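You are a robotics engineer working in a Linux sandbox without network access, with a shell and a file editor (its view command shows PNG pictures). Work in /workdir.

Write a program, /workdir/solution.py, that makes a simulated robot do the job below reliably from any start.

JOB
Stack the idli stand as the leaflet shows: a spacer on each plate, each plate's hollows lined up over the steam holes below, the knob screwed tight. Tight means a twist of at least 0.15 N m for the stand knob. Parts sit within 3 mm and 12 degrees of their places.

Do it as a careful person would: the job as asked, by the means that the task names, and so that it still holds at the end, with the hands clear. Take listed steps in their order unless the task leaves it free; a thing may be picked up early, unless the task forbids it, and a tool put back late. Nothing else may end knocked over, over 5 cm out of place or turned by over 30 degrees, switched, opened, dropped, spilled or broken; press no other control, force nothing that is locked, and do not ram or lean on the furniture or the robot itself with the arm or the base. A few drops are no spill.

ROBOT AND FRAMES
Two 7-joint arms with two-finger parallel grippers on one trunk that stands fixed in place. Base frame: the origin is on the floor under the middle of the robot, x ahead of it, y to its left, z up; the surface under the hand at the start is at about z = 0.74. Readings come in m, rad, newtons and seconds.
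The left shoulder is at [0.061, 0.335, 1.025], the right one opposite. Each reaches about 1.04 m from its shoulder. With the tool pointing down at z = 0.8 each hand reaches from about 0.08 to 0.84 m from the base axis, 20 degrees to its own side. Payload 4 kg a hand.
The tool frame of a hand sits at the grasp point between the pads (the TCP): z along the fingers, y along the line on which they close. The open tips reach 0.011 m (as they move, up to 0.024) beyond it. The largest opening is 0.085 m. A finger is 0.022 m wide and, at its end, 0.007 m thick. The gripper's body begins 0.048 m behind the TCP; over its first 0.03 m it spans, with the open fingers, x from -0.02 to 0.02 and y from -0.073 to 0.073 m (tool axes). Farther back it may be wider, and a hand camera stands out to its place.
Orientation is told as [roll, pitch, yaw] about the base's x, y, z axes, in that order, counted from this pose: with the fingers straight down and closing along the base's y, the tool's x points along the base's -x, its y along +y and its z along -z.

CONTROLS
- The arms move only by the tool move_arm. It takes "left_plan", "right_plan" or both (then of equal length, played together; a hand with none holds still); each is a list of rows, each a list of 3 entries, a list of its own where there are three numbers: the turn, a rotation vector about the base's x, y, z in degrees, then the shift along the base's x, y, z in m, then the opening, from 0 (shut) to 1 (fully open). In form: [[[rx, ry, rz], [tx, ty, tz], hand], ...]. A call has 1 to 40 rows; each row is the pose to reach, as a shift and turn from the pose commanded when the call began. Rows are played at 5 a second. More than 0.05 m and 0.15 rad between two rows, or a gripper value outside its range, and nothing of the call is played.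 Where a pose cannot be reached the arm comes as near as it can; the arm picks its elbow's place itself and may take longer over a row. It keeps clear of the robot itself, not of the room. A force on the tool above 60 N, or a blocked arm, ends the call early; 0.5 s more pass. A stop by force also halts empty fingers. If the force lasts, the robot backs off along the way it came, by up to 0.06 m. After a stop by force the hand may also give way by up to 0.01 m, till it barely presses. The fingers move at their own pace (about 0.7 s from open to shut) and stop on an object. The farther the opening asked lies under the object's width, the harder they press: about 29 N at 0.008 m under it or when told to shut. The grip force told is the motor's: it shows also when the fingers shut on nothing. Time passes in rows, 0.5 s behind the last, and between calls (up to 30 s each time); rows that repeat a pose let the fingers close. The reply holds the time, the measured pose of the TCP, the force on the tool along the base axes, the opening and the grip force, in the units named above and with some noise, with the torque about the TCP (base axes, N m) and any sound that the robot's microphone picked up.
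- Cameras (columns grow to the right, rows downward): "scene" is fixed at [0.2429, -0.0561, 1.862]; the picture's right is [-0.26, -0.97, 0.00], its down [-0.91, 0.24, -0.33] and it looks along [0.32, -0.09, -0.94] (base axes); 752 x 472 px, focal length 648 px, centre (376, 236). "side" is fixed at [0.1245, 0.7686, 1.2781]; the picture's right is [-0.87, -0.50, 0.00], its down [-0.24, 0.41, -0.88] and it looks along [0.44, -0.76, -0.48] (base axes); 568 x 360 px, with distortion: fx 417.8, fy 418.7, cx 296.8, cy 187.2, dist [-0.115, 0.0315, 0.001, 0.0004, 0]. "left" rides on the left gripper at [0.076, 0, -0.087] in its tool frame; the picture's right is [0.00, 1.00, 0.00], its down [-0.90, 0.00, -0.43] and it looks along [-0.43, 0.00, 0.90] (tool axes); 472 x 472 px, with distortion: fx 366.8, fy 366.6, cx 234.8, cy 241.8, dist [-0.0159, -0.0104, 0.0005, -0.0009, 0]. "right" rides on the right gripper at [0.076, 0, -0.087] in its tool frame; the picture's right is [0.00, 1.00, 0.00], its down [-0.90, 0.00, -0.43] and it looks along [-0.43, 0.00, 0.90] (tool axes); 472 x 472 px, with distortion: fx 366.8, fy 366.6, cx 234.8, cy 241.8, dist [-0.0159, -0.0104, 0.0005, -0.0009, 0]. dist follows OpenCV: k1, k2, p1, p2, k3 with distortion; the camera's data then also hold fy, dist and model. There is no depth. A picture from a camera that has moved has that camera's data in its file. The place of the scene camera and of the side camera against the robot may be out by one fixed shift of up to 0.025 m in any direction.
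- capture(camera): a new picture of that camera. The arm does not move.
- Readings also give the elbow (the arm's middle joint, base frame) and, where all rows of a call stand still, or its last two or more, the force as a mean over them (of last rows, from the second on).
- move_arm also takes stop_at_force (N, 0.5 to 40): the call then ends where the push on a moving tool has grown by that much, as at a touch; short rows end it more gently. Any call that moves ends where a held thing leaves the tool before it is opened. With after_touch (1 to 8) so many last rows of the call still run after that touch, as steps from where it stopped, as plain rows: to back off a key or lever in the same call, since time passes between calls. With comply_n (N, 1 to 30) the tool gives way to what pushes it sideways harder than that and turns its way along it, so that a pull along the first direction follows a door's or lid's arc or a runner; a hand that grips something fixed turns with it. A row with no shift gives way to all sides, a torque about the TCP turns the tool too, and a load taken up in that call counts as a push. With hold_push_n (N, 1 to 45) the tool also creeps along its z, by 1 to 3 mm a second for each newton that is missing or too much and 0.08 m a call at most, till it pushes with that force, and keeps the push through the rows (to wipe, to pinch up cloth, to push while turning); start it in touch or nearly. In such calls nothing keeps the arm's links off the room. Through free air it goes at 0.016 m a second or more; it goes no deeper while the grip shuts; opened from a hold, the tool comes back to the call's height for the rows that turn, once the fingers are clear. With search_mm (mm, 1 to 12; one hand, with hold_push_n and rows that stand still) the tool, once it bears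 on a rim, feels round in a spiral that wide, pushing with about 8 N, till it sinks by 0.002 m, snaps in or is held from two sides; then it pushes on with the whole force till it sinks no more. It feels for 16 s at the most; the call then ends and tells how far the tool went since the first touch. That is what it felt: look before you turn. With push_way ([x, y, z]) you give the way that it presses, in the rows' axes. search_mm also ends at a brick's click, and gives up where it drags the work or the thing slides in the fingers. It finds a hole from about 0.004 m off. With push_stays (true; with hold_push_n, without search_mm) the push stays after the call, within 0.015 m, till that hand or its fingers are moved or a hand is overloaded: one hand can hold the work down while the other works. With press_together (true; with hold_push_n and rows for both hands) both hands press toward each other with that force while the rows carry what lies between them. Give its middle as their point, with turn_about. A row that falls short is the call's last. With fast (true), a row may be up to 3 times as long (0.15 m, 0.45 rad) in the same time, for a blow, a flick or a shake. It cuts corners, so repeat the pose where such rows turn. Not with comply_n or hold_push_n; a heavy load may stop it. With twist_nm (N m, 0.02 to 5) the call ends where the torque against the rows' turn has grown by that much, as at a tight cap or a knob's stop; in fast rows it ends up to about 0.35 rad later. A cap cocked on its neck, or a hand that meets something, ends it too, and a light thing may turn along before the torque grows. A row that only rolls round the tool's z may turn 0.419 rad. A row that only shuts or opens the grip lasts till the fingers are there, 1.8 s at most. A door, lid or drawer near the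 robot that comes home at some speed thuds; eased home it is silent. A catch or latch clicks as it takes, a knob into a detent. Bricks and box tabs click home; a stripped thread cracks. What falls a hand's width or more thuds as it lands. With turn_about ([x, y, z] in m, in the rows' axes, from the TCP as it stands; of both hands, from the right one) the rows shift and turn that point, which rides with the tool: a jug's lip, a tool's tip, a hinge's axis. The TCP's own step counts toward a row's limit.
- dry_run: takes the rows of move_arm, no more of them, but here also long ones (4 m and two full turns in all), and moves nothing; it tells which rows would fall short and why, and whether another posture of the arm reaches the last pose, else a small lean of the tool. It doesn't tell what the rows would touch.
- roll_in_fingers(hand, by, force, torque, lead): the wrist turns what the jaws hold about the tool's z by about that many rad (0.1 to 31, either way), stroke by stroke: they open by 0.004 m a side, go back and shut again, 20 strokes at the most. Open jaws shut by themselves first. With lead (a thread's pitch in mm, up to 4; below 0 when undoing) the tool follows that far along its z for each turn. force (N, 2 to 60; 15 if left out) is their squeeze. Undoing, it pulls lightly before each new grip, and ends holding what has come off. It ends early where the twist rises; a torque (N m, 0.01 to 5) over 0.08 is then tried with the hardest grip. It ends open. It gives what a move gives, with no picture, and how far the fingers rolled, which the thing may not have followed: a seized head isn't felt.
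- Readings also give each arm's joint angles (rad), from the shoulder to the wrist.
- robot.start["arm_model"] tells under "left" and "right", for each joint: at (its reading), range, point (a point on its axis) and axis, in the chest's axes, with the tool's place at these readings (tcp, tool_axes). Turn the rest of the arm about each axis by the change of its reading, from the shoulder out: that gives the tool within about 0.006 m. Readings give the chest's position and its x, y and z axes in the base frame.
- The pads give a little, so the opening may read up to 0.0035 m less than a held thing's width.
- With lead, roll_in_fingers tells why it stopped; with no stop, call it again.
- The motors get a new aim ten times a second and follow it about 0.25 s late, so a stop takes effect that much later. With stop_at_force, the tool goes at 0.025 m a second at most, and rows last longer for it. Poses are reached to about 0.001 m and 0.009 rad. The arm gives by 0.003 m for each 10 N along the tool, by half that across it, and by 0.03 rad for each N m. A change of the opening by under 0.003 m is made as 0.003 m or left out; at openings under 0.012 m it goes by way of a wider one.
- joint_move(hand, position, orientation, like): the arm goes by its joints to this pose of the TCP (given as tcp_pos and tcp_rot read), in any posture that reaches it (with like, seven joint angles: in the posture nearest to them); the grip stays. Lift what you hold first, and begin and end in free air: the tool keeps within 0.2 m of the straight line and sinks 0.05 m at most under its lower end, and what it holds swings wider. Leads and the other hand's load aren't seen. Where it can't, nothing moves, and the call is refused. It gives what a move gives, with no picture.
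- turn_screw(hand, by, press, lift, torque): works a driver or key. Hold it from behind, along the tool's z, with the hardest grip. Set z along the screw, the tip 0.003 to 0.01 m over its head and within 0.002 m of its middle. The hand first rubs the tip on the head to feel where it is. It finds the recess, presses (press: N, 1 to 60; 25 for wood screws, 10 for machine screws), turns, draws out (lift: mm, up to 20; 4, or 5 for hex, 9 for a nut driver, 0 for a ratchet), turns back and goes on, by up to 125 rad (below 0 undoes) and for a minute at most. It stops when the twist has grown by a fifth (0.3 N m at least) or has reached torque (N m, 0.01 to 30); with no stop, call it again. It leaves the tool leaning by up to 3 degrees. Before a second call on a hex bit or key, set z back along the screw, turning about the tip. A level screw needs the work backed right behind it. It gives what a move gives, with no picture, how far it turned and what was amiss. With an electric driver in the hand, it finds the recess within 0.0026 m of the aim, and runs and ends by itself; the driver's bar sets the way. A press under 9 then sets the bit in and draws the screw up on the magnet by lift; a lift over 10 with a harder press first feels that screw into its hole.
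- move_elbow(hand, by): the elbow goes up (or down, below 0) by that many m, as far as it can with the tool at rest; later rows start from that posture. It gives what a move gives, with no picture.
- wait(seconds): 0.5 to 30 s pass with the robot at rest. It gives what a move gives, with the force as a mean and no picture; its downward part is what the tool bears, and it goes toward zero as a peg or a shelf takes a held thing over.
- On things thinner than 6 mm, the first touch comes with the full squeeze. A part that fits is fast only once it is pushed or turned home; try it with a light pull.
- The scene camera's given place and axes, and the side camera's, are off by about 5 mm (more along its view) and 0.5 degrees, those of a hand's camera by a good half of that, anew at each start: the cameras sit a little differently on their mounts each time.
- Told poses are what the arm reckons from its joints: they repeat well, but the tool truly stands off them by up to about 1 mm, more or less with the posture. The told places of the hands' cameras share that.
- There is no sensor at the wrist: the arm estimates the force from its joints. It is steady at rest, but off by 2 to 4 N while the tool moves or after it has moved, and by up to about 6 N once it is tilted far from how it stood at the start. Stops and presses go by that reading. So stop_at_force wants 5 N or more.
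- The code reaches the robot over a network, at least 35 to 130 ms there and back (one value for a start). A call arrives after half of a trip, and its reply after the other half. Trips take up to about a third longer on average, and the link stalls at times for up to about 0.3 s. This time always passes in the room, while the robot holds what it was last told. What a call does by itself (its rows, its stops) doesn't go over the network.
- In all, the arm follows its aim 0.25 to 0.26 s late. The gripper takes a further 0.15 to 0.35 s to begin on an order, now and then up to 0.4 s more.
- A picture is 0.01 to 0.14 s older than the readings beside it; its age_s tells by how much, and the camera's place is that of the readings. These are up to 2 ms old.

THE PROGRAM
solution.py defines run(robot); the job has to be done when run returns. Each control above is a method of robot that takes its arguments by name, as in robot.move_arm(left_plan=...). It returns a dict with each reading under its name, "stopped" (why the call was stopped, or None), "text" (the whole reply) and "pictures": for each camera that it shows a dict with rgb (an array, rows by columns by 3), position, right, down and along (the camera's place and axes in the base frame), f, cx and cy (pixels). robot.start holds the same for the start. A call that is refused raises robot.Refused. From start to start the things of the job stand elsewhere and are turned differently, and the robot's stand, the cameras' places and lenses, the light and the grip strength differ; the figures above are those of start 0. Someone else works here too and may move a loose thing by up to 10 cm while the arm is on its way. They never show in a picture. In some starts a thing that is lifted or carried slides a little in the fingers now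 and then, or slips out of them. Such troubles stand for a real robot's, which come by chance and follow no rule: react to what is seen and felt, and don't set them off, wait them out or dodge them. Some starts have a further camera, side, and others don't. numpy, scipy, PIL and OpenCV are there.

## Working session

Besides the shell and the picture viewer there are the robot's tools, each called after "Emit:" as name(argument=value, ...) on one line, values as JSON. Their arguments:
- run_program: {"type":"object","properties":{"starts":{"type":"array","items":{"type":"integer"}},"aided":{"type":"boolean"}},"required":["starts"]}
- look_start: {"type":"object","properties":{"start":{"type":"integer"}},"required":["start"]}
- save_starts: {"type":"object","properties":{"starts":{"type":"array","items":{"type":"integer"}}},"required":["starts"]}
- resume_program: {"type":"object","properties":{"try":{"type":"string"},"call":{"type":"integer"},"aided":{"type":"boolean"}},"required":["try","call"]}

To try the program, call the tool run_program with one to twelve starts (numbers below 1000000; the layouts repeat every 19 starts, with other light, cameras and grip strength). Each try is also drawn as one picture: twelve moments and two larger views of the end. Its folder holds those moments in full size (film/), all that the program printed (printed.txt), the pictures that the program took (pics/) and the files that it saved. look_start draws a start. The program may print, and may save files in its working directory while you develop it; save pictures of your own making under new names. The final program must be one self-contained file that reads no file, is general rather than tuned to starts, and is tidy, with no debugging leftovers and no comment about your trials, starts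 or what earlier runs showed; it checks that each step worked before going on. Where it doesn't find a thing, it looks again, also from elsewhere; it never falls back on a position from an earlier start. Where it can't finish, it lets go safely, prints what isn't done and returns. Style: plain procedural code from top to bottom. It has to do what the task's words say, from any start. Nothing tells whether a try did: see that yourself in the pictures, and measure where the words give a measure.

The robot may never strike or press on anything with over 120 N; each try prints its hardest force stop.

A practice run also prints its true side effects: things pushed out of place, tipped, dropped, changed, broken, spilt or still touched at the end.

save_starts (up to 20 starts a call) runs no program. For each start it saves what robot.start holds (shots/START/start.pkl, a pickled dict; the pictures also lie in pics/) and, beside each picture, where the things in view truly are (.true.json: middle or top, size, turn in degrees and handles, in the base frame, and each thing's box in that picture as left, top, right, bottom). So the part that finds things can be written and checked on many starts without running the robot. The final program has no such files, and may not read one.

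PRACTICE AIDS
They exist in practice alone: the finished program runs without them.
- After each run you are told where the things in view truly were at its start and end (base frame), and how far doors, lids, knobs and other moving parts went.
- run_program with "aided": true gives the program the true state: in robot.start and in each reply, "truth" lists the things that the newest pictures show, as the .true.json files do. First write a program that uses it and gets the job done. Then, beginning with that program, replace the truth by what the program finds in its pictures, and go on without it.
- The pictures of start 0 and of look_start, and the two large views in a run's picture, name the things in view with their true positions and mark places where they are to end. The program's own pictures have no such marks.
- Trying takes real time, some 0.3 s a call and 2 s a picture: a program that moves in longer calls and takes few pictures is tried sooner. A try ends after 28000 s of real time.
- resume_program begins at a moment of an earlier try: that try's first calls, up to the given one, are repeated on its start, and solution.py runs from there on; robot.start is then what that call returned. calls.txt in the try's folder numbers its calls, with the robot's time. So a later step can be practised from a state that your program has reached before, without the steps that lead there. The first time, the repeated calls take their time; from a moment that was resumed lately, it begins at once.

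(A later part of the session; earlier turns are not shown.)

```bash
cd /workdir && cat src/d_steps.py
```

```text
# ---------------------------------------------------------------- finding the things

def find(view, kind, near=None, reach=0.4):
    return find_plates(view, DECK, near, reach) if kind == "plate" else find_round(view, kind, near, reach)


def find_stand(view, near=None, reach=0.4):
    """Sightings of the stand: its uppermost plate, or its foot while it is bare."""
    if world["stacked"]:
        return find_plates(view, top_deck(world["stacked"]), near, reach)
    return find_round(view, "base", near, reach)


def nearest(sightings, spot, within):
    sightings = [sighting for sighting in sightings if abs(sighting["at"] - spot) < within]
    return min(sightings, key=lambda sighting: abs(sighting["at"] - spot), default=None)


def scan(robot, x):
    """Pictures of the whole table from high up, along a line that far ahead."""
    views = []
    for hand in SIDE:
        poses = [[x, SIDE[hand] * y, world["table"] + 0.36 - 0.3 * max(x - 0.52, 0), SIDE[hand] * 270, lean]
                 for y, lean in ((0.42, -15), (0.36, 0), (0.2, 0), (0.04, 0))]
        travel(robot, hand, poses[0])
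        for pose in poses:
            move(robot, hand, pose)
            views.append(look(robot, hand))
        move(robot, hand, poses[1])
    return views


def merged(sightings, apart):
    """From (view, sighting) pairs, the best sighting of each thing.  What was seen most often comes first."""
    kept = []
    for view, sighting in sorted(sightings, key=lambda pair: slant(pair[0], pair[1]["at"]) - len(pair[1].get("holes", ())) / 6):
        if not nearest(kept, sighting["at"], apart):
            kept.append(sighting)
    return sorted(kept, key=lambda thing: -sum(abs(other["at"] - thing["at"]) < apart for _, other in sightings))


def table_colour(views):
    """The chroma of the more colourful half of what lies under the hands' way: the parts are grey, the table is not."""
    strip = (np.abs(GRID.real - 0.55) < 0.1) & (np.abs(GRID.imag) < 0.5)
    seen = np.concatenate([chroma(colours(view, GRID, 0))[strip & in_view(view, GRID, 0)] for view in views])
    strength = np.linalg.norm(seen, axis=1)
    return np.median(seen[strength > np.percentile(strength, 30)], 0)


def map_table(views):
    """Note how far the table reaches to the front and to the sides, and where the leaflet's foot begins."""
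    votes, glimpsed = np.zeros(GRID.shape), np.zeros(GRID.shape, bool)
    for view in views:
        rgb = colours(view, GRID, 0)
        other_hue = np.linalg.norm(chroma(rgb) - tint(rgb)[..., None] * world["colour"], axis=-1)
        alike = (tint(rgb) > 0.55) & (other_hue < 0.35 * tint(rgb) * np.linalg.norm(world["colour"]))
        votes += in_view(view, GRID, 0) * (alike - 0.4)
        glimpsed |= alike & (slant(view, GRID) < 1.3)
    bare, glimpsed = (ndimage.binary_opening(mask, iterations=2) for mask in (votes > 0, glimpsed))
    across, middle = GRID.imag[bare.sum(1) > 30, 0], np.abs(GRID.imag[:, 0]) < 0.3
    expect(len(across), "the table is not to be seen")
    for spot, radius, _ in posts(None, world["stacked"]):
        glimpsed |= (np.abs(GRID.real - spot.real) < radius) & (np.abs(GRID.imag - spot.imag) < radius + 0.02)
    world.update(ends=(across.min(), across.max()), front=np.median(np.where(bare, GRID.real, 1).min(1)[middle]),
                 leaflet=ndimage.median_filter(np.where(glimpsed, GRID.real, 0).max(1)[middle], 9).min())
    world["room"] = GRID[edge_gap(GRID) > 0.04]


def edge_gap(spots):
    """How far the spots lie inside the free part of the table."""
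    return np.minimum.reduce([spots.real - world["front"], world["leaflet"] - spots.real,
                              spots.imag - world["ends"][0], world["ends"][1] - spots.imag])


def take_stock(views):
    """Note where the stand and the loose parts are.  Returns what is missing, plates first.
    A thing that could twice not be used where it lies counts as missing, and so does a knob that fell:
    from above it looks much the same any way up."""
    if world["lost at"] and ORDER[world["stacked"]:][:1] == ["plate"]:
        landed = [plate for view in views for plate in find_plates(view, top_deck(world["stacked"] + 1), world["stand"], 0.03)]
        if nearest(landed, world["stand"], 0.015):
            world.update({"stacked": world["stacked"] + 1, "lost at": None})
    wanted = ORDER[world["stacked"]:]
    sightings = {kind: [(view, sighting) for view in views for sighting in find(view, kind)] for kind in KINDS}
    plates = merged(sightings["plate"], 0.1)[:wanted.count("plate")]
    stands = [stand for stand in merged([(view, sighting) for view in views for sighting in find_stand(view)], 0.1)
              if not nearest(plates, stand["at"], 0.1)]
    if stands:
        if world["stacked"] and abs(stands[0]["at"] - world["stand"]) > 0.02:
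            world["wanted yaws"] += quarter_off(stands[0]["yaw"] - world["top yaw"])
        world.update({"stand": stands[0]["at"], "top yaw": stands[0]["yaw"]})
    things = list(plates)
    for kind in ["spacer"] + ["knob"] * (not (world["lost at"] and wanted == ["knob"])):
        things += [thing for thing in merged(sightings[kind], 0.014)
                   if not nearest(plates + stands[:1], thing["at"], 0.07)][:wanted.count(kind)]
    world["things"] = [thing for thing in things if sum(abs(spot - thing["at"]) < 0.015 for spot in world["tried"]) < 2]
    kinds = [thing["kind"] for thing in world["things"]]
    debug("stock", world["stacked"], stands and np.round(stands[0]["at"], 4), [(t["kind"], np.round(t["at"], 3)) for t in things])  # DEBUG
    return [kind for kind in KINDS if kinds.count(kind) < wanted.count(kind)] + ["stand"] * (not stands)


def survey(robot):
    """Look over the table, from further lines too while something is missing."""
    views = []
    for x in (0.52, 0.42, 0.6):
        views += scan(robot, x)
        if "colour" not in world:
            world["colour"] = table_colour(views)
        missing = take_stock(views)
        if not missing:
            break
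    expect("stand" in world, "the stand is not to be seen")
    map_table(views)
    debug("table", np.round([*world["ends"], world["front"], world["leaflet"]], 3), world["colour"], missing)  # DEBUG
    return views, missing


def calibrate_cameras(robot):
    """Look at a plate from several sides with each hand, to learn how its camera sits and the table's height."""
    plates = [thing for thing in world["things"] if thing["kind"] == "plate"]
    expect(plates, "no plate is to be seen")
    heights = []
    for hand in SIDE:
        spot = nearest(plates, 0.5 + SIDE[hand] * 0.27j, 1)["at"]
        sightings = []
        for leans, distance, turn in (((-15,), 0.33, 0), ((25, 15), 0.25, 0), ((0, -15), 0.3, 1), ((25, 15, 0), 0.25, 0)):
            poses = sight_poses(hand, spot, DECK, (distance,), leans)
            sameness = np.cos(np.radians(poses[:, 3] - aim[hand]["pose"][3])).clip(-0.3, 1)
            travel_to_best(robot, hand, poses, 2 * turn * sameness - poses[:, 4] / 150)
            view = look(robot, hand)
            plate = nearest(find(view, "plate", spot, 0.04), spot, 0.03)
            expect(plate, "a plate is no longer where it was")
            sightings.append((view, plate))
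        heights.append(calibrate(hand, sightings))
        rest(robot, hand)
    world.update(table=np.mean(heights), calibrated=True)


def see_stand(view, within=0.015):
    """The stand near where it was last known to be, or None."""
    return nearest(find_stand(view, world["stand"], within + 0.015), world["stand"], within)


def measure_stand(robot, hand, yaw):
    """Look at the stand from near by, with the hand turned about as it will be when it works there."""
    for leans in ((0, 10, 20), (-10, 0)):
        poses = sight_poses(hand, world["stand"], stack_height(), (0.26, 0.3, 0.34), leans)
        travel_to_best(robot, hand, poses, np.abs(poses[:, 3] - yaw) / 100)
        stand = see_stand(look(robot, hand))
        if stand:
            world.update({"stand": stand["at"], "top yaw": stand["yaw"]})
            debug("stand", np.round(stand["at"], 4), round(stand["yaw"], 1), len(stand.get("holes", [])), true_error("base", stand["at"]))  # DEBUG
            return
    raise Setback("the stand is no longer where it was")


# ---------------------------------------------------------------- handling a part

def holds(hand, kind):
    return abs(reading[hand + "_width"] - GRIP_WIDTH[kind]) < 0.004


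def pick_up(robot, hand, thing, pick):
    """Take hold of the thing.  Returns how far its axis lies ahead of the fingertips."""
    kind = thing["kind"]
    world["tried"].append(thing["at"])
    travel(robot, hand, shifted(pick, dz=0.1), width=GRIP_WIDTH[kind] + PLAY)
    seen = []
    for heights in ((0.1, 0.14), (0.04, 0.1, 0.14)):
        for dz in heights:
            go(robot, hand, shifted(pick, dz=dz))
            sighting = nearest(find(look(robot, hand), kind, thing["at"], 0.02), thing["at"], 0.008)
            debug("see", kind, sighting and (true_error(kind, sighting["at"]), round(sighting["yaw"], 1)))  # DEBUG
            if sighting:
                break
        expect(sighting, f"a {kind} is no longer where it was")
        seen.append(sighting["at"])
        thing.update(at=np.mean(seen), yaw=sighting["yaw"])
        pick[:2] = thing["at"].real, thing["at"].imag
    go(robot, hand, shifted(pick, dz=0.025))
    move(robot, hand, pick, pace=0.004, stop_at_force=7)
    expect(measured_pose(hand)[2] < pick[2] + 0.002, f"something is in the way beside the {kind}")
    set_fingers(robot, hand, GRIP_WIDTH[kind] - SQUEEZE)
    expect(holds(hand, kind), f"the fingers missed the {kind}")
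    world["held"] = (hand, thing, pick)
    ahead = ((thing["at"] - complex(*measured_pose(hand)[:2])) / heading(pick[3])).real
    look(robot, hand) if SPY else 0  # DEBUG
    debug("picked", kind, round(ahead, 4), reading[hand + "_width"], reading[hand + "_grip_force"], in_hand(hand, kind))  # DEBUG
    return ahead


def carry_low(robot, hand, thing, goal):
    """Carry the held thing toward the goal as far as it can go close over the table."""
    kind, start = thing["kind"], aim[hand]["pose"]
    poses = np.linspace(start, goal, 40)
    covered = np.abs(spot_of(poses) - spot_of(start))
    legs = []
    for foot in (0.012, 0.03, 0.045):
        poses[:, 2] = world["table"] + foot + HEIGHT[kind] - GRIP_DEPTH[kind]
        gaps = clearance(poses, GRIP_WIDTH[kind], thing)
        for spot, radius, height in posts(thing, world["stacked"]):
            if height > foot - 0.008:
                gaps = np.minimum(gaps, np.abs(spot_of(poses) - spot) - radius - RADIUS[kind])
        last = np.cumprod(gaps >= np.clip(gaps[0] + 0.1 * covered, 0, 0.018)).sum() - 1
        if last >= 0 and start[2] < world["table"] + 0.07:
            legs.append((covered[last] - 4 * foot, poses[[0, last]]))
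    if legs:
        debug("low leg", [np.round(leg[0], 3) for leg in legs], np.round(max(legs, key=lambda leg: leg[0])[1][1] - goal, 3))  # DEBUG
        go(robot, hand, *max(legs, key=lambda leg: leg[0])[1], pace=0.025)


def let_go(robot, hand, kind):
    """Open the fingers and draw them back along their length."""
    set_fingers(robot, hand, GRIP_WIDTH[kind] + PLAY)
    world["held"] = None
    pose = measured_pose(hand)
    back = pose - np.r_[0.05 * frame_of(pose)[1][:, 2], 0, 0]
    if pose[2] < world["table"] + COLLAR:
        back = shifted(pose, dz=0.05)
    move(robot, hand, shifted(pose, dz=0.003), back, aloft(back), pace=0.025)


def put_down(robot, hand, thing, pose):
    """Stand the held thing on the table."""
    carry_low(robot, hand, thing, pose)
    if not np.allclose(np.delete(aim[hand]["pose"] - pose, 2), 0):
        move(robot, hand, aloft(aim[hand]["pose"]), pace=0.025)
        move(robot, hand, aloft(pose), shifted(pose, dz=0.025))
    move(robot, hand, shifted(pose, dz=-0.009), pace=0.003, stop_at_force=6)
    thing["at"] = spot_of(pose)
    let_go(robot, hand, thing["kind"])


def free_spot(thing, elbow_room=0.09):
    """A bare spot near the thing where it would be easy to take."""
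    spots, radius = world["room"], RADIUS[thing["kind"]]
    gaps = np.min([np.abs(spots - spot) - size - radius for spot, size, _ in posts(thing, 1)], 0)
    dislike = np.abs(spots - thing["at"]) + 2 * np.abs(spots.real - 0.5) + np.maximum(np.abs(spots.imag) - 0.3, 0)
    dislike += 5 * np.maximum(elbow_room - radius - gaps, 0) + 50 * np.maximum(0.015 - np.minimum(gaps, edge_gap(spots) - radius), 0)
    return spots[dislike.argmin()]


def set_aside(robot, thing):
    """Move the thing to where it is easy to take.  Returns whether a hand could get at it."""
    plan = plan_carry([thing], free_spot(thing), 0)
    if plan:
        hand, _, pick, place = plan
        pick_up(robot, hand, thing, pick)
        put_down(robot, hand, thing, place)
        rest(robot, hand)
    return bool(plan)


def rim_gap(thing):
    """How far the thing is from the rim of the plates on the stand."""
    return abs(thing["at"] - world["stand"]) - RADIUS["plate"] - RADIUS[thing["kind"]]


def make_room(robot):
    """See that the plates will not touch the leaflet, and move those small parts away that they would cover or shut in."""
    leaflet = {"kind": "leaflet", "at": complex(world["leaflet"], world["stand"].imag)}
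    if not world["stacked"] and rim_gap(leaflet) < -0.008:
        move_stand_from(robot, leaflet)
    for thing in world["things"]:
        if thing["kind"] != "plate" and rim_gap(thing) < 0.09:
            if rim_gap(thing) < 0.02 or not any(ways_to_pick(hand, [thing], LEANS, len(ORDER), 0.009) for hand in SIDE):
                if not set_aside(robot, thing) and rim_gap(thing) < 0.008:
                    move_stand_from(robot, thing)


def thread_on(robot, hand, kind, over):
    """Feel for the rod with the part's bore, starting from a pose 4 mm over the rod's tip.
    Returns the pose from which the part sank clearly deeper than where it met the tip."""
    rings = [radius * heading(turn + 60 * k) for radius, turn in ((0.0026, 0), (0.0045, 30), (0.0052, 0)) for k in range(6)]
    depths = [0.0]
    for peck in [0j, rings[0], 0j] + rings[1:]:
        start = shifted(over, peck * heading(over[3]))
        if len(depths) > 1:
            go(robot, hand, start, pace=0.01)
        move(robot, hand, shifted(start, dz=-0.017), pace=0.0012, stop_at_force=11)
        depth = over[2] - 0.004 - measured_pose(hand)[2]
        debug("peck", np.round(peck * 1000, 1), round(depth * 1000, 1), in_hand(hand, kind) if peck == 0 else "")  # DEBUG
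        expect(kind != "knob" or depth < 0.011, "the knob met no rod")
        if depth - min(depths[-3:]) > (0.0029 if kind == "knob" else 0.008):
            return start
        depths.append(depth)
        go(robot, hand, start, pace=0.004)
    raise Setback(f"the {kind} did not go onto the rod")


def seat(robot, hand, kind, place):
    """Guide the threaded part down the rod until it rests on the stack."""
    move(robot, hand, shifted(place, dz=0.007), pace=0.005, stop_at_force=12)
    touched = not move(robot, hand, shifted(place, dz=-0.008), pace=0.0015, stop_at_force=7)
    debug("seat", touched, (measured_pose(hand) - place)[:3] * 1000)  # DEBUG
    expect(touched and -0.005 < measured_pose(hand)[2] - place[2] < 0.009, f"the {kind} did not come to rest at its height")


def quarter_off(angle):
    """The angle's distance from the nearest multiple of 90 degrees, with its sign."""
    return (angle + 45) % 90 - 45


def foot_on_rod(kind, stacked):
    """Height of a part's lowest point when it sits on that many others."""
    return (ROD_TOP - KNOB_LEAD_IN if kind == "knob" else COLLAR + LEVEL * stacked) - BELLY[kind]


def grip_on_rod(robot, kind, level, by=0j, turn=0.0):
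    """Shut the fingers on the rod itself, or where a part of that level sits on it, in a way that
    lets them shift and turn it.  Returns the hand and whether the thing is there."""
    width, foot = GRIP_WIDTH[kind] + PLAY, 0 if kind == "rod" else foot_on_rod(kind, level)
    options = []
    for hand in SIDE:
        poses = np.concatenate([grip_poses(kind, world["stand"], foot, yaws_of(hand), lean) for lean in LEANS])
        gaps = np.minimum(clearance(poses, width, None, level), clearance(shifted(poses, turn=turn), width, None, level))
        costs = route_costs(hand, poses, shifted(poses, by, turn=turn)) + np.where(gaps > 0.005, poses[:, 4] / 100, np.inf)
        options.append((costs.min(), hand, poses[costs.argmin()]))
    cost, hand, pose = min(options, key=lambda option: option[0])
    expect(np.isfinite(cost), "the rod is out of reach")
    measure_stand(robot, hand, pose[3])
    pose[:2] = world["stand"].real, world["stand"].imag
    travel(robot, hand, aloft(pose), width=width)
    move(robot, hand, pose, pace=0.005, stop_at_force=7)
    set_fingers(robot, hand, GRIP_WIDTH[kind] - SQUEEZE)
    return hand, holds(hand, kind)


def move_stand_from(robot, thing):
    """Carry the stand, just off the table, a little away from a thing that it stands too near."""
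    expect(rim_gap(thing) < 0.05, f"a {thing['kind']} is out of reach")
    spots = world["room"]
    gaps = np.min([np.abs(spots - other["at"]) - RADIUS[other["kind"]] for other in world["things"] if other is not thing]
                  + [edge_gap(spots)], 0) - RADIUS["plate"]
    gain = np.abs(spots - thing["at"]) - 5 * np.maximum(0.015 - gaps, 0)
    by = spots[np.where(np.abs(spots - world["stand"]) < 0.04, gain, -np.inf).argmax()] - world["stand"]
    hand, gripped = grip_on_rod(robot, "rod", world["stacked"], by)
    expect(gripped, "the fingers missed the rod")
    pose = aim[hand]["pose"]
    move(robot, hand, shifted(pose, dz=0.006), shifted(pose, by, 0.006), pace=0.004, stop_at_force=15)
    move(robot, hand, shifted(aim[hand]["pose"], dz=-0.012), pace=0.002, stop_at_force=9)
    let_go(robot, hand, "rod")
    raise Setback(f"the stand had to make way for a {thing['kind']}")


def stack_yaw(robot, hand):
    """How the uppermost plate is turned, as either hand sees it, or None."""
    stand = see_stand(look(robot, hand)) or see_stand(look(robot, OTHER[hand]))
    return stand and stand["yaw"]


def line_up_plate(robot):
    """Turn the uppermost plate until its hollows lie over the steam holes below."""
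    level = (world["stacked"] - 1) // 2 * 2
    for good_enough in (4 if level == world["stacked"] - 1 else 7, 4, 7):
        turn = quarter_off(world["wanted yaws"][level] - world["top yaw"])
        debug("yaw off", round(turn, 1))  # DEBUG
        if abs(turn) < good_enough:
            return
        hand, gripped = grip_on_rod(robot, "plate", level, turn=turn)
        expect(gripped, "the fingers missed the plate on the rod")
        # The plate may have turned a little as the fingers shut.
        turn += quarter_off(world["top yaw"] - (stack_yaw(robot, hand) or world["top yaw"]))
        pose = aim[hand]["pose"]
        go(robot, hand, shifted(pose, dz=0.003), shifted(pose, dz=0.003, turn=turn), shifted(pose, turn=turn), swing=0.06)
        let_go(robot, hand, "plate")
        measure_stand(robot, hand, pose[3])
        rest(robot, hand)
    raise Setback("the plate does not stay lined up")


def add_part(robot, kind):
    """Put the next part on the rod."""
    if world["stacked"] > 2:
        line_up_plate(robot)
    if kind == "plate":
        make_room(robot)
    things = [thing for thing in world["things"] if thing["kind"] == kind]
    expect(things, f"no {kind} is to be seen")
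    foot = foot_on_rod(kind, world["stacked"])
    keyed = kind == "plate" and world["stacked"] > 0
    request = things, world["stand"], foot, LEANS[:3] if kind == "knob" else LEANS, world["top yaw"] + 45 if keyed else None
    plan = plan_carry(*request)
    if not plan:
        things.sort(key=rim_gap, reverse=True)
        if not any(set_aside(robot, thing) for thing in things):
            move_stand_from(robot, things[0])
        plan = plan_carry(*request)
    expect(plan, f"no {kind} can be brought to the rod")
    hand, thing, pick, place = plan

    measure_stand(robot, hand, place[3])
    watched = see_stand(look(robot, OTHER[hand]))
    ahead = pick_up(robot, hand, thing, pick)
    if keyed:
        world["wanted yaws"][world["stacked"]] = world["top yaw"] + 45
        place[3] += quarter_off(world["top yaw"] + 45 - thing["yaw"] - place[3] + pick[3])
    place = shifted(place, world["stand"] - ahead * heading(place[3]) - complex(*place[:2]))
    over = shifted(place, dz=ROD_TOP + 0.004 - foot - BELLY[kind])
    carry_low(robot, hand, thing, over)
    stand = see_stand(look(robot, OTHER[hand]), 0.11)
    debug("watch", watched and stand and np.round((stand["at"] - watched["at"]) * 1000, 1), bool(watched))  # DEBUG
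    expect(not (watched and stand) or abs(stand["at"] - watched["at"]) < 0.005, "the stand is no longer where it was")
    drop_test(robot, hand, kind, over, place)  # DEBUG
    go(robot, hand, aloft(aim[hand]["pose"]), aloft(over), over)
    expect(holds(hand, kind), f"the {kind} is no longer in the fingers")
    place[:2] = thread_on(robot, hand, kind, over)[:2]
    if kind != "knob":
        seat(robot, hand, kind, place)
    let_go(robot, hand, kind)
    world["things"] = [other for other in world["things"] if other is not thing]
    world.update({"stacked": world["stacked"] + 1, "tried": [], "lost at": None})
    if kind == "plate":
        measure_stand(robot, hand, place[3])
    rest(robot, hand)


# ---------------------------------------------------------------- the knob

def plan_strokes():
    """How best to turn the knob: the hand, its pose at a stroke's beginning, and the stroke in degrees."""
    best, best_cost = None, np.inf
    for hand, stroke in itertools.product(SIDE, (270, 180, 120, 90, 60)):
        poses = np.concatenate([grip_poses("knob", world["stand"], ROD_TOP - KNOB_LEAD_IN, yaws_of(hand), lean) for lean in (0, 10, -10, -20, -30)])
        costs = route_costs(hand, poses, shifted(poses, turn=-stroke)) + 150 / stroke + np.abs(poses[:, 4]) / 20
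        if costs.min() < best_cost:
            best, best_cost = (hand, poses[costs.argmin()], stroke), costs.min()
    debug("strokes", best, best_cost)  # DEBUG
    expect(best, "the knob is out of reach")
    return best


def grip_knob(robot, hand, start):
    """Take the knob at the height to which it has been turned down.  Returns the hand's pose."""
    pose = shifted(start, dz=-min(world["turned"], RUN_DOWN + 240) / 360 * THREAD_PITCH)
    go(robot, hand, pose)
    set_fingers(robot, hand, GRIP_WIDTH["knob"] - SQUEEZE)
    if not holds(hand, "knob"):
        world.update({"stacked": len(ORDER) - 1, "turned": 0, "lost at": world["stand"]})
        raise Setback("the knob is not on the rod")
    return pose


def idle_twist(robot, hand, start, stroke):
    """What the arm reads as twist when it makes the stroke with nothing in its fingers."""
    twists = []
    for turn in np.linspace(0, stroke, 15)[1:]:
        go(robot, hand, shifted(start, turn=-turn))
        twists.append(reading[hand + "_torque"][2])
    debug("idle", np.round(twists, 2), np.mean(twists))  # DEBUG
    return np.mean(twists)


def pressed_stroke(robot, hand, pose, stroke, idle):
    """Turn the knob in small steps while pressing it down, so that the table holds the stand.  The stroke
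    ends early when the stand turns along or the fingers slide down.  Returns whether the knob is as tight
    as it will get."""
    first_yaw, twists = stack_yaw(robot, hand), world["twists"]
    pressed = shifted(pose, dz=-0.003)
    while reading[hand + "_ft_force"][2] < 15 and pressed[2] > pose[2] - 0.016:
        pressed = shifted(pressed, dz=-0.002)
        go(robot, hand, pressed, pressing=True)
    for turn in np.arange(FINE_TURN, stroke + 1, FINE_TURN):
        go(robot, hand, shifted(pressed, turn=-turn), pressing=True)
        world["turned"] += FINE_TURN
        twists.append(reading[hand + "_torque"][2] - idle)
        yaw = stack_yaw(robot, hand) if np.mean(twists[-3:]) > 0.06 else None
        dragged = None not in (first_yaw, yaw) and (first_yaw - yaw + 10) % 90 - 10 > 5
        debug("step", world["turned"], reading[hand + "_ft_force"], round(twists[-1], 2), round(measured_pose(hand)[2], 4), yaw and first_yaw and round((first_yaw - yaw + 10) % 90 - 10, 1))  # DEBUG
        world["drags"] += dragged
        tight = np.mean(twists[-12:]) > TIGHT + 0.13 or dragged and (np.mean(twists[-5:]) > TIGHT + 0.04 or world["drags"] > 1)
        if tight or dragged or turn > 30 and reading[hand + "_ft_force"][2] < 9:
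            break
    go(robot, hand, shifted(pose, turn=-turn), pace=0.003, pressing=True)
    return tight


def tighten_knob(robot):
    """Run the knob down the thread in strokes, then tighten it."""
    hand, start, stroke = plan_strokes()
    measure_stand(robot, hand, start[3])
    start[:2] = world["stand"].real, world["stand"].imag
    travel(robot, hand, shifted(start, dz=0.035), width=GRIP_WIDTH["knob"] + PLAY)
    idle = idle_twist(robot, hand, shifted(start, dz=0.035), stroke)
    go(robot, hand, shifted(start, dz=0.035))
    go(robot, hand, start, pace=0.008)
    world.update(twists=[0.0] * 12, drags=0)
    while world["turned"] < RUN_DOWN + 1500:
        pose = grip_knob(robot, hand, start)
        if world["turned"] < RUN_DOWN:
            turn = min(stroke, RUN_DOWN - world["turned"])
            go(robot, hand, shifted(pose, dz=-0.004), shifted(pose, dz=-0.004, turn=-turn), pressing=True)
            world["turned"] += turn
            debug("free", world["turned"], reading[hand + "_ft_force"], round(reading[hand + "_torque"][2] - idle, 2))  # DEBUG
            go(robot, hand, shifted(pose, turn=-turn), pressing=True)
        elif pressed_stroke(robot, hand, pose, stroke, idle):
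            let_go(robot, hand, "knob")
            knob_state(robot, hand)  # DEBUG
            rest(robot, hand)
            return
        start[:2] = measured_pose(hand)[:2] if world["turned"] > RUN_DOWN else start[:2]
        set_fingers(robot, hand, GRIP_WIDTH["knob"] + PLAY)
        knob_state(robot, hand) if world["turned"] >= RUN_DOWN else 0  # DEBUG
    raise Setback("the knob does not get tight")
```

```bash
cd /workdir && cat src/e_strays.py src/f_job.py build.py show.sh ed.py src/dbg.py src/z_dbg.py; cat src/x_line.py mkx.sh
```

```text
# ---------------------------------------------------------------- parts that fell

def unit(vectors):
    return vectors / np.linalg.norm(vectors, axis=-1, keepdims=True)


def edge_samples(kind):
    """Rows for points on a part's edges: the point and the edge's direction, both as (along the axis, sideways,
    toward the camera), then the way that the end face there looks, and whether the point always shows."""
    rings = [(end, radius, face) for low, high, radius in CYLINDERS[kind] for end, face in ((low, -1), (high, 1))]
    rows = []
    for end, radius, face in rings + [(end, BORE_RADIUS, np.sign(end)) for end in MOUTHS[kind]]:
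        count = 8 if radius == BORE_RADIUS else 32 if radius == RADIUS["plate"] else 12
        rows += [[end, radius * way.real, radius * way.imag, 0, -way.imag, way.real, face, way.imag > 0 and count > 8]
                 for way in heading(360 * (np.arange(count) + 0.5) / count)]
    for (low, high, radius), share, side in itertools.product(CYLINDERS[kind], (0.2, 0.5, 0.8), (-1, 1)):
        rows.append([low + share * (high - low), side * radius, 0, 1, 0, 0, 0, True])
    return np.array(rows, np.float32)


def edge_map(view, blur):
    """The edges of the undistorted picture, as complex numbers of twice their angle."""
    lens = np.c_[np.diag([*view["focal"], 1])[:, :2], [*view["centre"], 1]]
    down, right = np.gradient(np.log(cv2.undistort(view["rgb"], lens, np.array(view["dist"])) + 30), axis=(0, 1))
    edges = ((down - 1j * right) ** 2).mean(-1)
    return ndimage.gaussian_filter(edges / (np.abs(edges) + 0.03 ** 2), blur)


def edge_match(views, maps, samples, lies):
    """How well a part's edges follow the pictures' edges, up to 1.  A lie is the waist's place and the axis."""
    total, count = np.zeros(len(lies)), np.zeros(len(lies))
    for view, edges in zip(views, maps):
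        seat = mount[view["hand"]]
        turn = view["axes"] @ Rotation.from_rotvec(seat[3:]).as_matrix()
        waist = (lies[:, :3] - view["position"] - view["axes"] @ seat[:3]) @ turn
        seen = (np.abs(waist[:, :2]).max(1) < 0.6 * waist[:, 2]) & (waist[:, 1] < 0.3 * waist[:, 2])
        waist, axis = np.float32(waist[seen]), np.float32(lies[seen, 3:] @ turn)
        side = unit(np.cross(axis, waist))
        frame = np.stack([axis, side, np.cross(axis, side)], -1)
        x, y, z = (frame @ samples[:, :3].T + waist[..., None]).transpose(1, 0, 2)
        dx, dy, dz = (frame @ samples[:, 3:6].T).transpose(1, 0, 2)
        way = dx - x / z * dz + 1j * (dy - y / z * dz)
        rows = np.clip(y / z * view["focal"][1] + view["centre"][1] + 0.5, 0, edges.shape[0] - 1).astype(int)
        columns = np.clip(x / z * view["focal"][0] + view["centre"][0] + 0.5, 0, edges.shape[1] - 1).astype(int)
        shown = (samples[:, 7] > 0) | ((axis * waist).sum(1)[:, None] * samples[:, 6] < 0)
        agreement = (edges[rows, columns] * way.conj() ** 2).real / (np.abs(way) + 1e-6)
        total[seen] += (shown * agreement).sum(1) / (shown * np.abs(way)).sum(1)
        count += seen
    return total / np.maximum(count, 4)


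def fit_stray(views, kind, near, reach, floor):
    """Search a surface of that height for a part that may lie any way round.  Returns its lie and the match."""
    chance, samples, large = np.random.default_rng(0), edge_samples(kind), kind == "plate"
    size = 3 if large else 1
    known = [(thing["at"], RADIUS[thing["kind"]]) for thing in world["things"]]
    known.append((world["stand"], RADIUS["plate" if world["stacked"] else "base"]))

    def rate(lies, blur):
        maps = [edge_map(view, blur) for view in views]
        match = np.concatenate([edge_match(views, maps, samples, part) for part in np.array_split(lies, len(lies) // 1000)])
        for spot, radius in known:
            match *= np.abs(spot_of(lies) - spot) > (0.02 if large else 0.013 if floor else max(radius - 0.015, 0.013))
        return match * (edge_gap(spot_of(lies)) > 0.008)

    count = 300000
    spots = near + reach * chance.random(count) ** 0.8 * heading(360 * chance.random(count))
    low, high = (0.02, 0.12) if large else (-0.007 if floor else 0.007, WAIST[kind] + 0.002)
    lies = np.c_[level_points(spots, floor + chance.uniform(low, high, count)),
                 unit(chance.normal(size=(count, 3)) + [0, 0, 2 * large])]
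    lies = lies[np.argsort(-rate(lies, 2 * size))[:100]]
    for step, blur in zip(np.geomspace(1, 0.12, 14), np.geomspace(2 * size, 0.8, 14)):
        tries = np.repeat(lies[:, None], 30, 1)
        tries[:, 1:] += chance.normal(size=tries[:, 1:].shape) * step * np.repeat([0.0015 * size, 0.25 / size], 3)
        tries[..., 3:] = unit(tries[..., 3:])
        match = rate(tries.reshape(-1, 6), blur).reshape(-1, 30)
        lies = tries[np.arange(len(lies)), match.argmax(1)]
    lie = lies[match.max(1).argmax()]
    if kind == "plate":
        lie[3:] *= np.sign(lie[5])
    debug("stray", kind, round(floor, 3), lie, round(match.max(), 3), [(t["centre"], t["tilt"]) for t in truths(kind) if np.linalg.norm(t["centre"] - lie[:3]) < 0.04])  # DEBUG
    return lie, match.max()


def hidden(eyes, spots, floor):
    """Whether the known things stand between the eyes and what lies at these spots, on a surface of that height."""
    reach = (spot_of(eyes) - spots) / (eyes[..., 2] - world["table"] - floor - 0.008)
    result = np.zeros(reach.shape, bool)
    for spot, radius, top in posts(None, world["stacked"]):
        rise = np.clip(((spot - spots) / (reach + 1e-9)).real, -0.008, top - floor - 0.008)
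        result |= (np.abs(spots + rise * reach - spot) < radius + 0.004) & (top > floor + 0.008)
    return result


def odd_spots(views):
    """Small patches where the table does not look bare although nothing is known to be there, the plainest first."""
    odd, counted = np.zeros(GRID.shape), np.zeros(GRID.shape)
    for view in views:
        shown = in_view(view, GRID, 0.008) & ~hidden(view["position"], GRID, 0)
        odd += shown * np.clip(1.6 - 1.6 * tint(colours(view, GRID, 0.008)), 0, 1)
        counted += shown
    share = odd / (counted + 1)
    score = (ndimage.uniform_filter(share, 3) - 1.5 * ndimage.uniform_filter(share, 15)) * (edge_gap(GRID) > 0.012)
    debug("odd", [(np.round(GRID[peak], 3), round(score[peak], 2)) for peak in peaks(score, 0.1, 9)])  # DEBUG
    return [GRID[peak] for peak in peaks(score, 0.2, 9)]


def look_around(robot, kind, spot, floor, distance):
    """Pictures of a place where a part may lie, from five directions that differ as much as the arm allows."""
    hand = "left" if spot.imag > 0 else "right"
    poses = sight_poses(hand, spot, floor + WAIST[kind], (distance, distance + 0.06), (-25, -10, 5, 20))
    tcps, axes = frame_of(poses)
    dislike = np.repeat([0, 1], len(poses) // 2) + 8 * hidden(tcps + axes @ CAMERA, spot, floor)
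    sameness, views = np.zeros(len(poses)), []
    for _ in range(5):
        travel_to_best(robot, hand, poses, dislike + 15 * sameness)
        views.append(look(robot, hand))
        sameness = np.maximum(sameness, axes @ SIGHT @ views[-1]["axes"][:, 2])
    rest(robot, hand)
    return views


def find_stray(robot, views, kind):
    """Look closely at the places where the part may be.  Returns its lie, or None, and the height of what it lies on."""
    lost_at = world["lost at"] or world["stand"]
    if kind == "plate":
        places = [(spot_of(fit_stray(views, kind, lost_at, 0.35, 0)[0]), 0.04, 0), (lost_at, 0.15, 0)]
    else:
        decks = [(thing["at"], 0.085, DECK) for thing in world["things"] if thing["kind"] == "plate"]
        decks += [(world["stand"], 0.085, top_deck(world["stacked"]))] * (world["stacked"] > 0)
        places = [(spot, 0.022, 0) for spot in odd_spots(views)[:2]] + sorted(decks, key=lambda deck: abs(deck[0] - lost_at))
    best, best_match = (None, 0), LIKENESS[kind] - 0.07
    while places and best_match < LIKENESS[kind]:
        spot, reach, floor = places.pop(0)
        views = look_around(robot, kind, spot, floor, 0.3 + reach if kind == "plate" else 0.24)
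        lie, match = fit_stray(views, kind, spot, reach, floor)
        if match > best_match:
            best, best_match = (lie, floor), match
        if floor:
            places += [(beside, 0.022, 0) for beside in odd_spots(views) if abs(beside - spot) < 0.14][:1]
    return best


def righting_route(picks, places):
    """The poses in the air between taking a part and setting it down the other way up."""
    leans = np.clip(places[..., 4:], -15, 15)
    return [aloft(picks), *(np.concatenate([aloft(poses)[..., :4], leans], -1) for poses in (picks, places)), aloft(places)]


def plan_righting(kind, lie, width, dipping, goal):
    """How to take a part as it lies and set it down at the goal as upright as the hand can turn it:
    (hand, pick pose, place pose), or None.  What stays lying is put down crosswise, where the wrist leans best."""
    azimuth = np.angle(spot_of(lie[3:]), deg=True)
    best, best_cost = None, np.inf
    for hand, up in itertools.product(SIDE, [lie[3:], -lie[3:]] if kind == "spacer" else [lie[3:]]):
        picks = np.array([[0, 0, 0, yaw + azimuth % 15, lean] for yaw in yaws_of(hand) for lean in range(-50, 41, 10)])
        tcps, axes = frame_of(picks)
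        picks[:, :3] = lie[:3] - axes[..., 2] * (0.0155 if width > 0.04 else 0.0195) - tcps
        picks[:, 2] = np.maximum(picks[:, 2], world["table"] + 0.002)
        skew = np.abs(axes[..., 1] @ up).clip(0, 1)
        tilt = np.degrees(np.arctan2((spot_of(up) / heading(picks[:, 3])).real, up[2]))
        leans = np.clip(picks[:, 4] + tilt * (skew < 0.5), -55, 45)
        remaining = np.where(skew < 0.5, np.abs(picks[:, 4] + tilt - leans), 90)
        dislike = 2 * skew + 8 * skew * np.sqrt(1 - skew ** 2) + remaining / 20 + 3 * (remaining > TIPPING[kind])
        dislike += np.abs(leans) / 10 if kind == "plate" else np.abs(picks[:, 4]) / (15 if dipping else 35)
        dislike[clearance(picks, width, dipping=dipping) < 0.003] = np.inf
        easiest = np.argsort(route_costs(hand, picks) + dislike)[:20].repeat(7)
        picks, dislike = picks[easiest], dislike[easiest]
        turns = np.tile(np.arange(-90, 91, 30), 20)
        places = grip_poses(kind, goal, 0, picks[:, 3] + turns, 0)
        places[:, 4] = leans[easiest]
        dislike += 3 * (remaining[easiest] > TIPPING[kind]) * np.abs(heading(azimuth + turns).real)
        dislike[clearance(places, width) < 0.005] = np.inf
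        costs = route_costs(hand, picks, *righting_route(picks, places), places) + dislike
        if costs.min() < best_cost:
            best, best_cost = (hand, picks[costs.argmin()], places[costs.argmin()]), costs.min()
    debug("righting", round(best_cost, 2), best)  # DEBUG
    return best


def right_stray(robot, kind, lie, floor):
    """Take a part as it lies and stand it on a bare spot of the table."""
    thing, width = {"kind": kind, "at": spot_of(lie)}, GRIP_WIDTH[kind]
    if kind == "knob" and floor and lie[5] < -0.5:
        low, high, neck_radius = CYLINDERS["knob"][1]
        lie, width = np.r_[lie[:3] + lie[3:] * (low + high) / 2, lie[3:]], 2 * neck_radius
    opening = width + (0.011 if floor else PLAY)
    plan = plan_righting(kind, lie, opening, floor > 0, free_spot(thing, 0.16))
    if not plan:
        move_stand_from(robot, thing)
    hand, pick, place = plan
    travel(robot, hand, shifted(pick, dz=0.03), width=opening)
    if not move(robot, hand, pick, pace=0.003, stop_at_force=6):
        move(robot, hand, shifted(aim[hand]["pose"], dz=0.001))
    debug("down", (measured_pose(hand) - pick)[:3] * 1000)  # DEBUG
    set_fingers(robot, hand, width - SQUEEZE)
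    debug("gripped", reading[hand + "_width"], in_hand(hand, kind))  # DEBUG
    expect(reading[hand + "_width"] > width - 0.005, f"the fingers missed the {kind}")
    world.update({"lost at": thing["at"], "tried": []})
    lifted = shifted(pick, dz=0.02)
    if kind == "plate" and abs(thing["at"] - world["stand"]) > 0.02:
        lifted = shifted(lifted, 0.025 * heading(np.angle(thing["at"] - world["stand"], deg=True)))
    move(robot, hand, lifted, pace=0.008)
    move(robot, hand, *righting_route(lifted, place), shifted(place, dz=0.025))
    put_down(robot, hand, thing, place)
    world["lost at"] = thing["at"]


def recover(robot, views, kind):
    """Deal with a part that is neither counted on the stand nor standing ready on the table.
    Returns whether it was found."""
    expect(kind != "stand", "the stand is not to be seen")
    lost_over_rod = world["lost at"] and abs(world["lost at"] - world["stand"]) < 0.03
    if kind != "plate" and kind == ORDER[world["stacked"]] and lost_over_rod:
        hand, on_rod = grip_on_rod(robot, kind, world["stacked"])
        debug("probe", on_rod, reading[hand + "_width"])  # DEBUG
        let_go(robot, hand, kind)
        if on_rod:
            world.update({"stacked": world["stacked"] + 1, "lost at": None})
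            return True
        rest(robot, hand)
    lie, floor = find_stray(robot, views, kind)
    if kind == "knob" and world["lost at"] and (lie is None or lie[5] > 0.9 and not floor):
        world["lost at"] = None
    elif lie is not None:
        right_stray(robot, kind, lie, floor)
    return lie is not None
# ---------------------------------------------------------------- the job

def free_hands(robot):
    """Put back what a hand holds, and bring both hands home."""
    if world["held"]:
        hand, thing, pick = world["held"]
        if holds(hand, thing["kind"]):
            put_down(robot, hand, thing, pick)
        else:
            world.update({"held": None, "lost at": spot_of(measured_pose(hand))})
    for hand in sorted(SIDE, key=lambda hand: abs(aim[hand]["pose"][1])):
        set_fingers(robot, hand, min(reading[hand + "_width"] + PLAY, FULL_OPENING))
        go_home(robot, hand)


def work(robot):
    """Look over the table and go on with the job from there.  Returns whether it is finished."""
    views, missing = survey(robot)
    if not world["calibrated"]:
        calibrate_cameras(robot)
        missing = take_stock(views)
        map_table(views)
    for hand in SIDE:
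        rest(robot, hand)
    if missing:
        if recover(robot, views, missing[0]):
            world["vain searches"] = 0
            return False
        # After a second vain search the work goes on: the part may lie under one of the loose plates.
        world["vain searches"] += 1
        expect(world["vain searches"] > 1, f"a {missing[0]} is nowhere to be seen")
    while world["stacked"] < len(ORDER):
        add_part(robot, ORDER[world["stacked"]])
    tighten_knob(robot)
    return True


def run(robot):
    note(robot.start)
    world.update({"table": 0.74, "calibrated": False, "stacked": 0, "wanted yaws": np.zeros(len(ORDER)), "turned": 0,
                  "held": None, "lost at": None, "tried": [], "vain searches": 0})
    for hand in SIDE:
        mount[hand] = np.zeros(6)
        aim[hand] = {"pose": np.zeros(5), "width": FULL_OPENING}
        take_aim(hand)
    attempts = []
    while attempts.count(world["stacked"]) < ATTEMPTS and world["vain searches"] < SEARCHES:
        attempts.append(world["stacked"])
        try:
            free_hands(robot)
            if work(robot):
                twist = np.mean(world["twists"][-5:])
                print("Done:" if twist >= TIGHT else "Not done:", f"the stand is stacked, the knob took {twist:.2f} N m.")
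                return
        except (Setback, robot.Refused, ValueError) as setback:
            print(f"Setback: {setback}.")
            traceback.print_exc() if isinstance(setback, ValueError) else dump_truth(robot)  # DEBUG
    try:
        free_hands(robot)
    except (Setback, robot.Refused) as setback:
        print(f"Setback: {setback}.")
    print("Not done:", ", ".join(ORDER[world["stacked"]:] + ["tightening the knob"]))
import sys,re
s=''.join(open('src/'+f).read() for f in ['a_head.py','dbg.py','b_motion.py','c_seeing.py','d_steps.py','e_strays.py','f_job.py','z_dbg.py'])
if 'final' in sys.argv:
    s='\n'.join(l for l in s.split('\n') if not l.endswith('# DEBUG')); s=re.sub(r'\n{4,}','\n\n\n',s)
open('solution.py','w').write(s); compile(s,'solution.py','exec')
#!/bin/bash
for r in "$@"; do echo "=== $r"; grep -v "TRUTH\|\] see \|low leg\|\] watch\|\] stand \|\] free \|\] step \|\] table \|calibrated\|\] knob \|\] picked\|\] plan \|seat True\|yaw off\|peck 0j 1[23]" runs/$r/printed.txt | sed 's/array//g; s/  */ /g; s/\] stock \([0-9]\) \(([^)]*)\).*/] stock \1 \2/' | cut -c1-${W:-200} | head -${N:-45}; done
def sub(path, old, new):
    s=open(path).read(); assert s.count(old)==1, (path, old, s.count(old)); open(path,'w').write(s.replace(old,new))
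def between(path, a, b, new):
    s=open(path).read(); i=s.index(a); j=s.index(b,i) if b else len(s); open(path,'w').write(s[:i]+new+s[j:])
A,B,C,D,E,F=['src/'+f for f in ('a_head.py','b_motion.py','c_seeing.py','d_steps.py','e_strays.py','f_job.py')]
import pickle, time, traceback  # DEBUG
np.set_printoptions(precision=4, suppress=True, linewidth=200, legacy="1.25")  # DEBUG
VERBOSE = False  # DEBUG
LOG = []  # DEBUG
KIND = {'idli plate': 'plate', 'plate spacer': 'spacer', 'stand knob': 'knob', 'idli stand base': 'base'}  # DEBUG
def debug(*a): print("[%.0f]" % reading.get("clock", 0), *a)  # DEBUG
def extra_lines(r): return [l for l in r["text"].split("\n") if not l.startswith(("left_", "right_", "chest", "clock", "left joints", "right joints"))]  # DEBUG
def record(hand, picture): LOG.append(dict(tag=" ".join(f.name for f in traceback.extract_stack()[-3:-2]), hand=hand, pic={**{k: v for k, v in picture.items() if k != "rgb"}, "png": cv2.imencode(".png", picture["rgb"])[1]}, truth=reading.get("truth"), stacked=world.get("stacked"), mount=dict(mount), table=world.get("table"), colour=world.get("colour"), stand=world.get("stand"), reading={k: v for k, v in reading.items() if k not in ("text", "truth")}))  # DEBUG
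def truths(kind=None): t = reading.get("truth") or []; t = t["things"] if isinstance(t, dict) else t; return [x for x in t if x["name"] in KIND and kind in (None, KIND[x["name"]])]  # DEBUG
def true_error(kind, at): return min([np.round((at - complex(*t["centre"][:2])) * 1000, 1) for t in truths(kind)], key=abs, default=None)  # DEBUG
def in_hand(hand, kind): p = measured_pose(hand); t = min(truths(kind), key=lambda t: np.linalg.norm(t["centre"] - p[:3]), default=None); return t and (np.round((complex(*t["centre"][:2]) - complex(*p[:2])) / heading(p[3]) * 1000, 1), round((t["centre"][2] - p[2]) * 1000, 1), "tilt", t["tilt"], "yaw", round((t["yaw"] - p[3]) % 360))  # DEBUG
def dump_truth(robot):  # DEBUG
    if reading.get("truth") is not None:  # DEBUG
        note(robot.capture(camera="scene")); debug("TRUTH", [(KIND[t["name"]], t["centre"], t["yaw"], t["tilt"]) for t in truths()])  # DEBUG
def knob_state(robot, hand):  # DEBUG
    if reading.get("truth") is not None:  # DEBUG
        note(robot.capture(camera=hand)); k, b = truths("knob"), truths("base"); debug("knob", world["turned"], k and (k[0]["centre"], k[0]["yaw"]), b and (b[0]["centre"][:2], b[0]["yaw"]), "rel", k and b and (k[0]["yaw"] - b[0]["yaw"]) % 360, [t["yaw"] for t in sorted(truths("plate"), key=lambda t: t["centre"][2])])  # DEBUG
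SPY = False  # DEBUG
def drop_test(*a): pass  # DEBUG
job = run  # DEBUG
def run(robot):  # DEBUG
    try: job(robot)  # DEBUG
    finally: pickle.dump(LOG, open("log.pkl", "wb"))  # DEBUG
def restore(robot, **w):
    note(robot.start)
    world.update({"table": 0.74, "calibrated": True, "stacked": 0, "turned": 0, "held": None, "lost at": None, "tried": [], "things": [], "ends": (-0.68, 0.68), "leaflet": 0.85})
    world.update(w)
    for hand in SIDE:
        aim[hand] = {"pose": np.array([0, 0, 0, SIDE[hand] * 200, 0.]), "width": reading[hand + "_width"]}; take_aim(hand)
def run(robot):
    mount.update({'left': np.array([ 5.22380228e-03,  1.58781397e-03, -4.17158312e-03,  9.82383241e-05, -2.60432453e-03,  3.75274660e-03]), 'right': np.array([ 0.00029818, -0.00164752,  0.00111675,  0.00029966, -0.00164089, -0.00071859])})
    restore(robot, table=0.7393941, stand=0.6617+0.0505j, stacked=3, colour=np.array([0.05515511, -0.0180082, -0.03782932]))
    print(reading.keys(), aim)
    def st(hand, tag):
        note(robot.capture(camera=hand)); debug(tag, np.round(measured_pose(hand), 4), reading[hand + "_width"], reading[hand + "_ft_force"], [(t["centre"], t["yaw"], t["tilt"]) for t in truths("plate") if abs(t["centre"][1] - 0.05) < 0.02])
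    for turn in (-4.4, -8, 6):
        hand, g = grip_on_rod(robot, 2, turn); st(hand, "gripped")
        pose = aim[hand]["pose"]
        go(robot, hand, shifted(pose, dz=0.003), swing=0.06); st(hand, "lifted")
        go(robot, hand, shifted(pose, dz=0.003, turn=turn), swing=0.06); st(hand, "turned")
        go(robot, hand, shifted(pose, turn=turn), swing=0.06); st(hand, "lowered")
        set_fingers(robot, hand, 0.034); st(hand, "opened")
        let_go(robot, hand, "plate"); st(hand, "left")
        rest(robot, hand)
#!/bin/bash
cd /workdir; cat src/a_head.py src/dbg.py src/b_motion.py src/c_seeing.py src/d_steps.py src/e_strays.py src/f_job.py "$@" > solution.py; python -m py_compile solution.py
```

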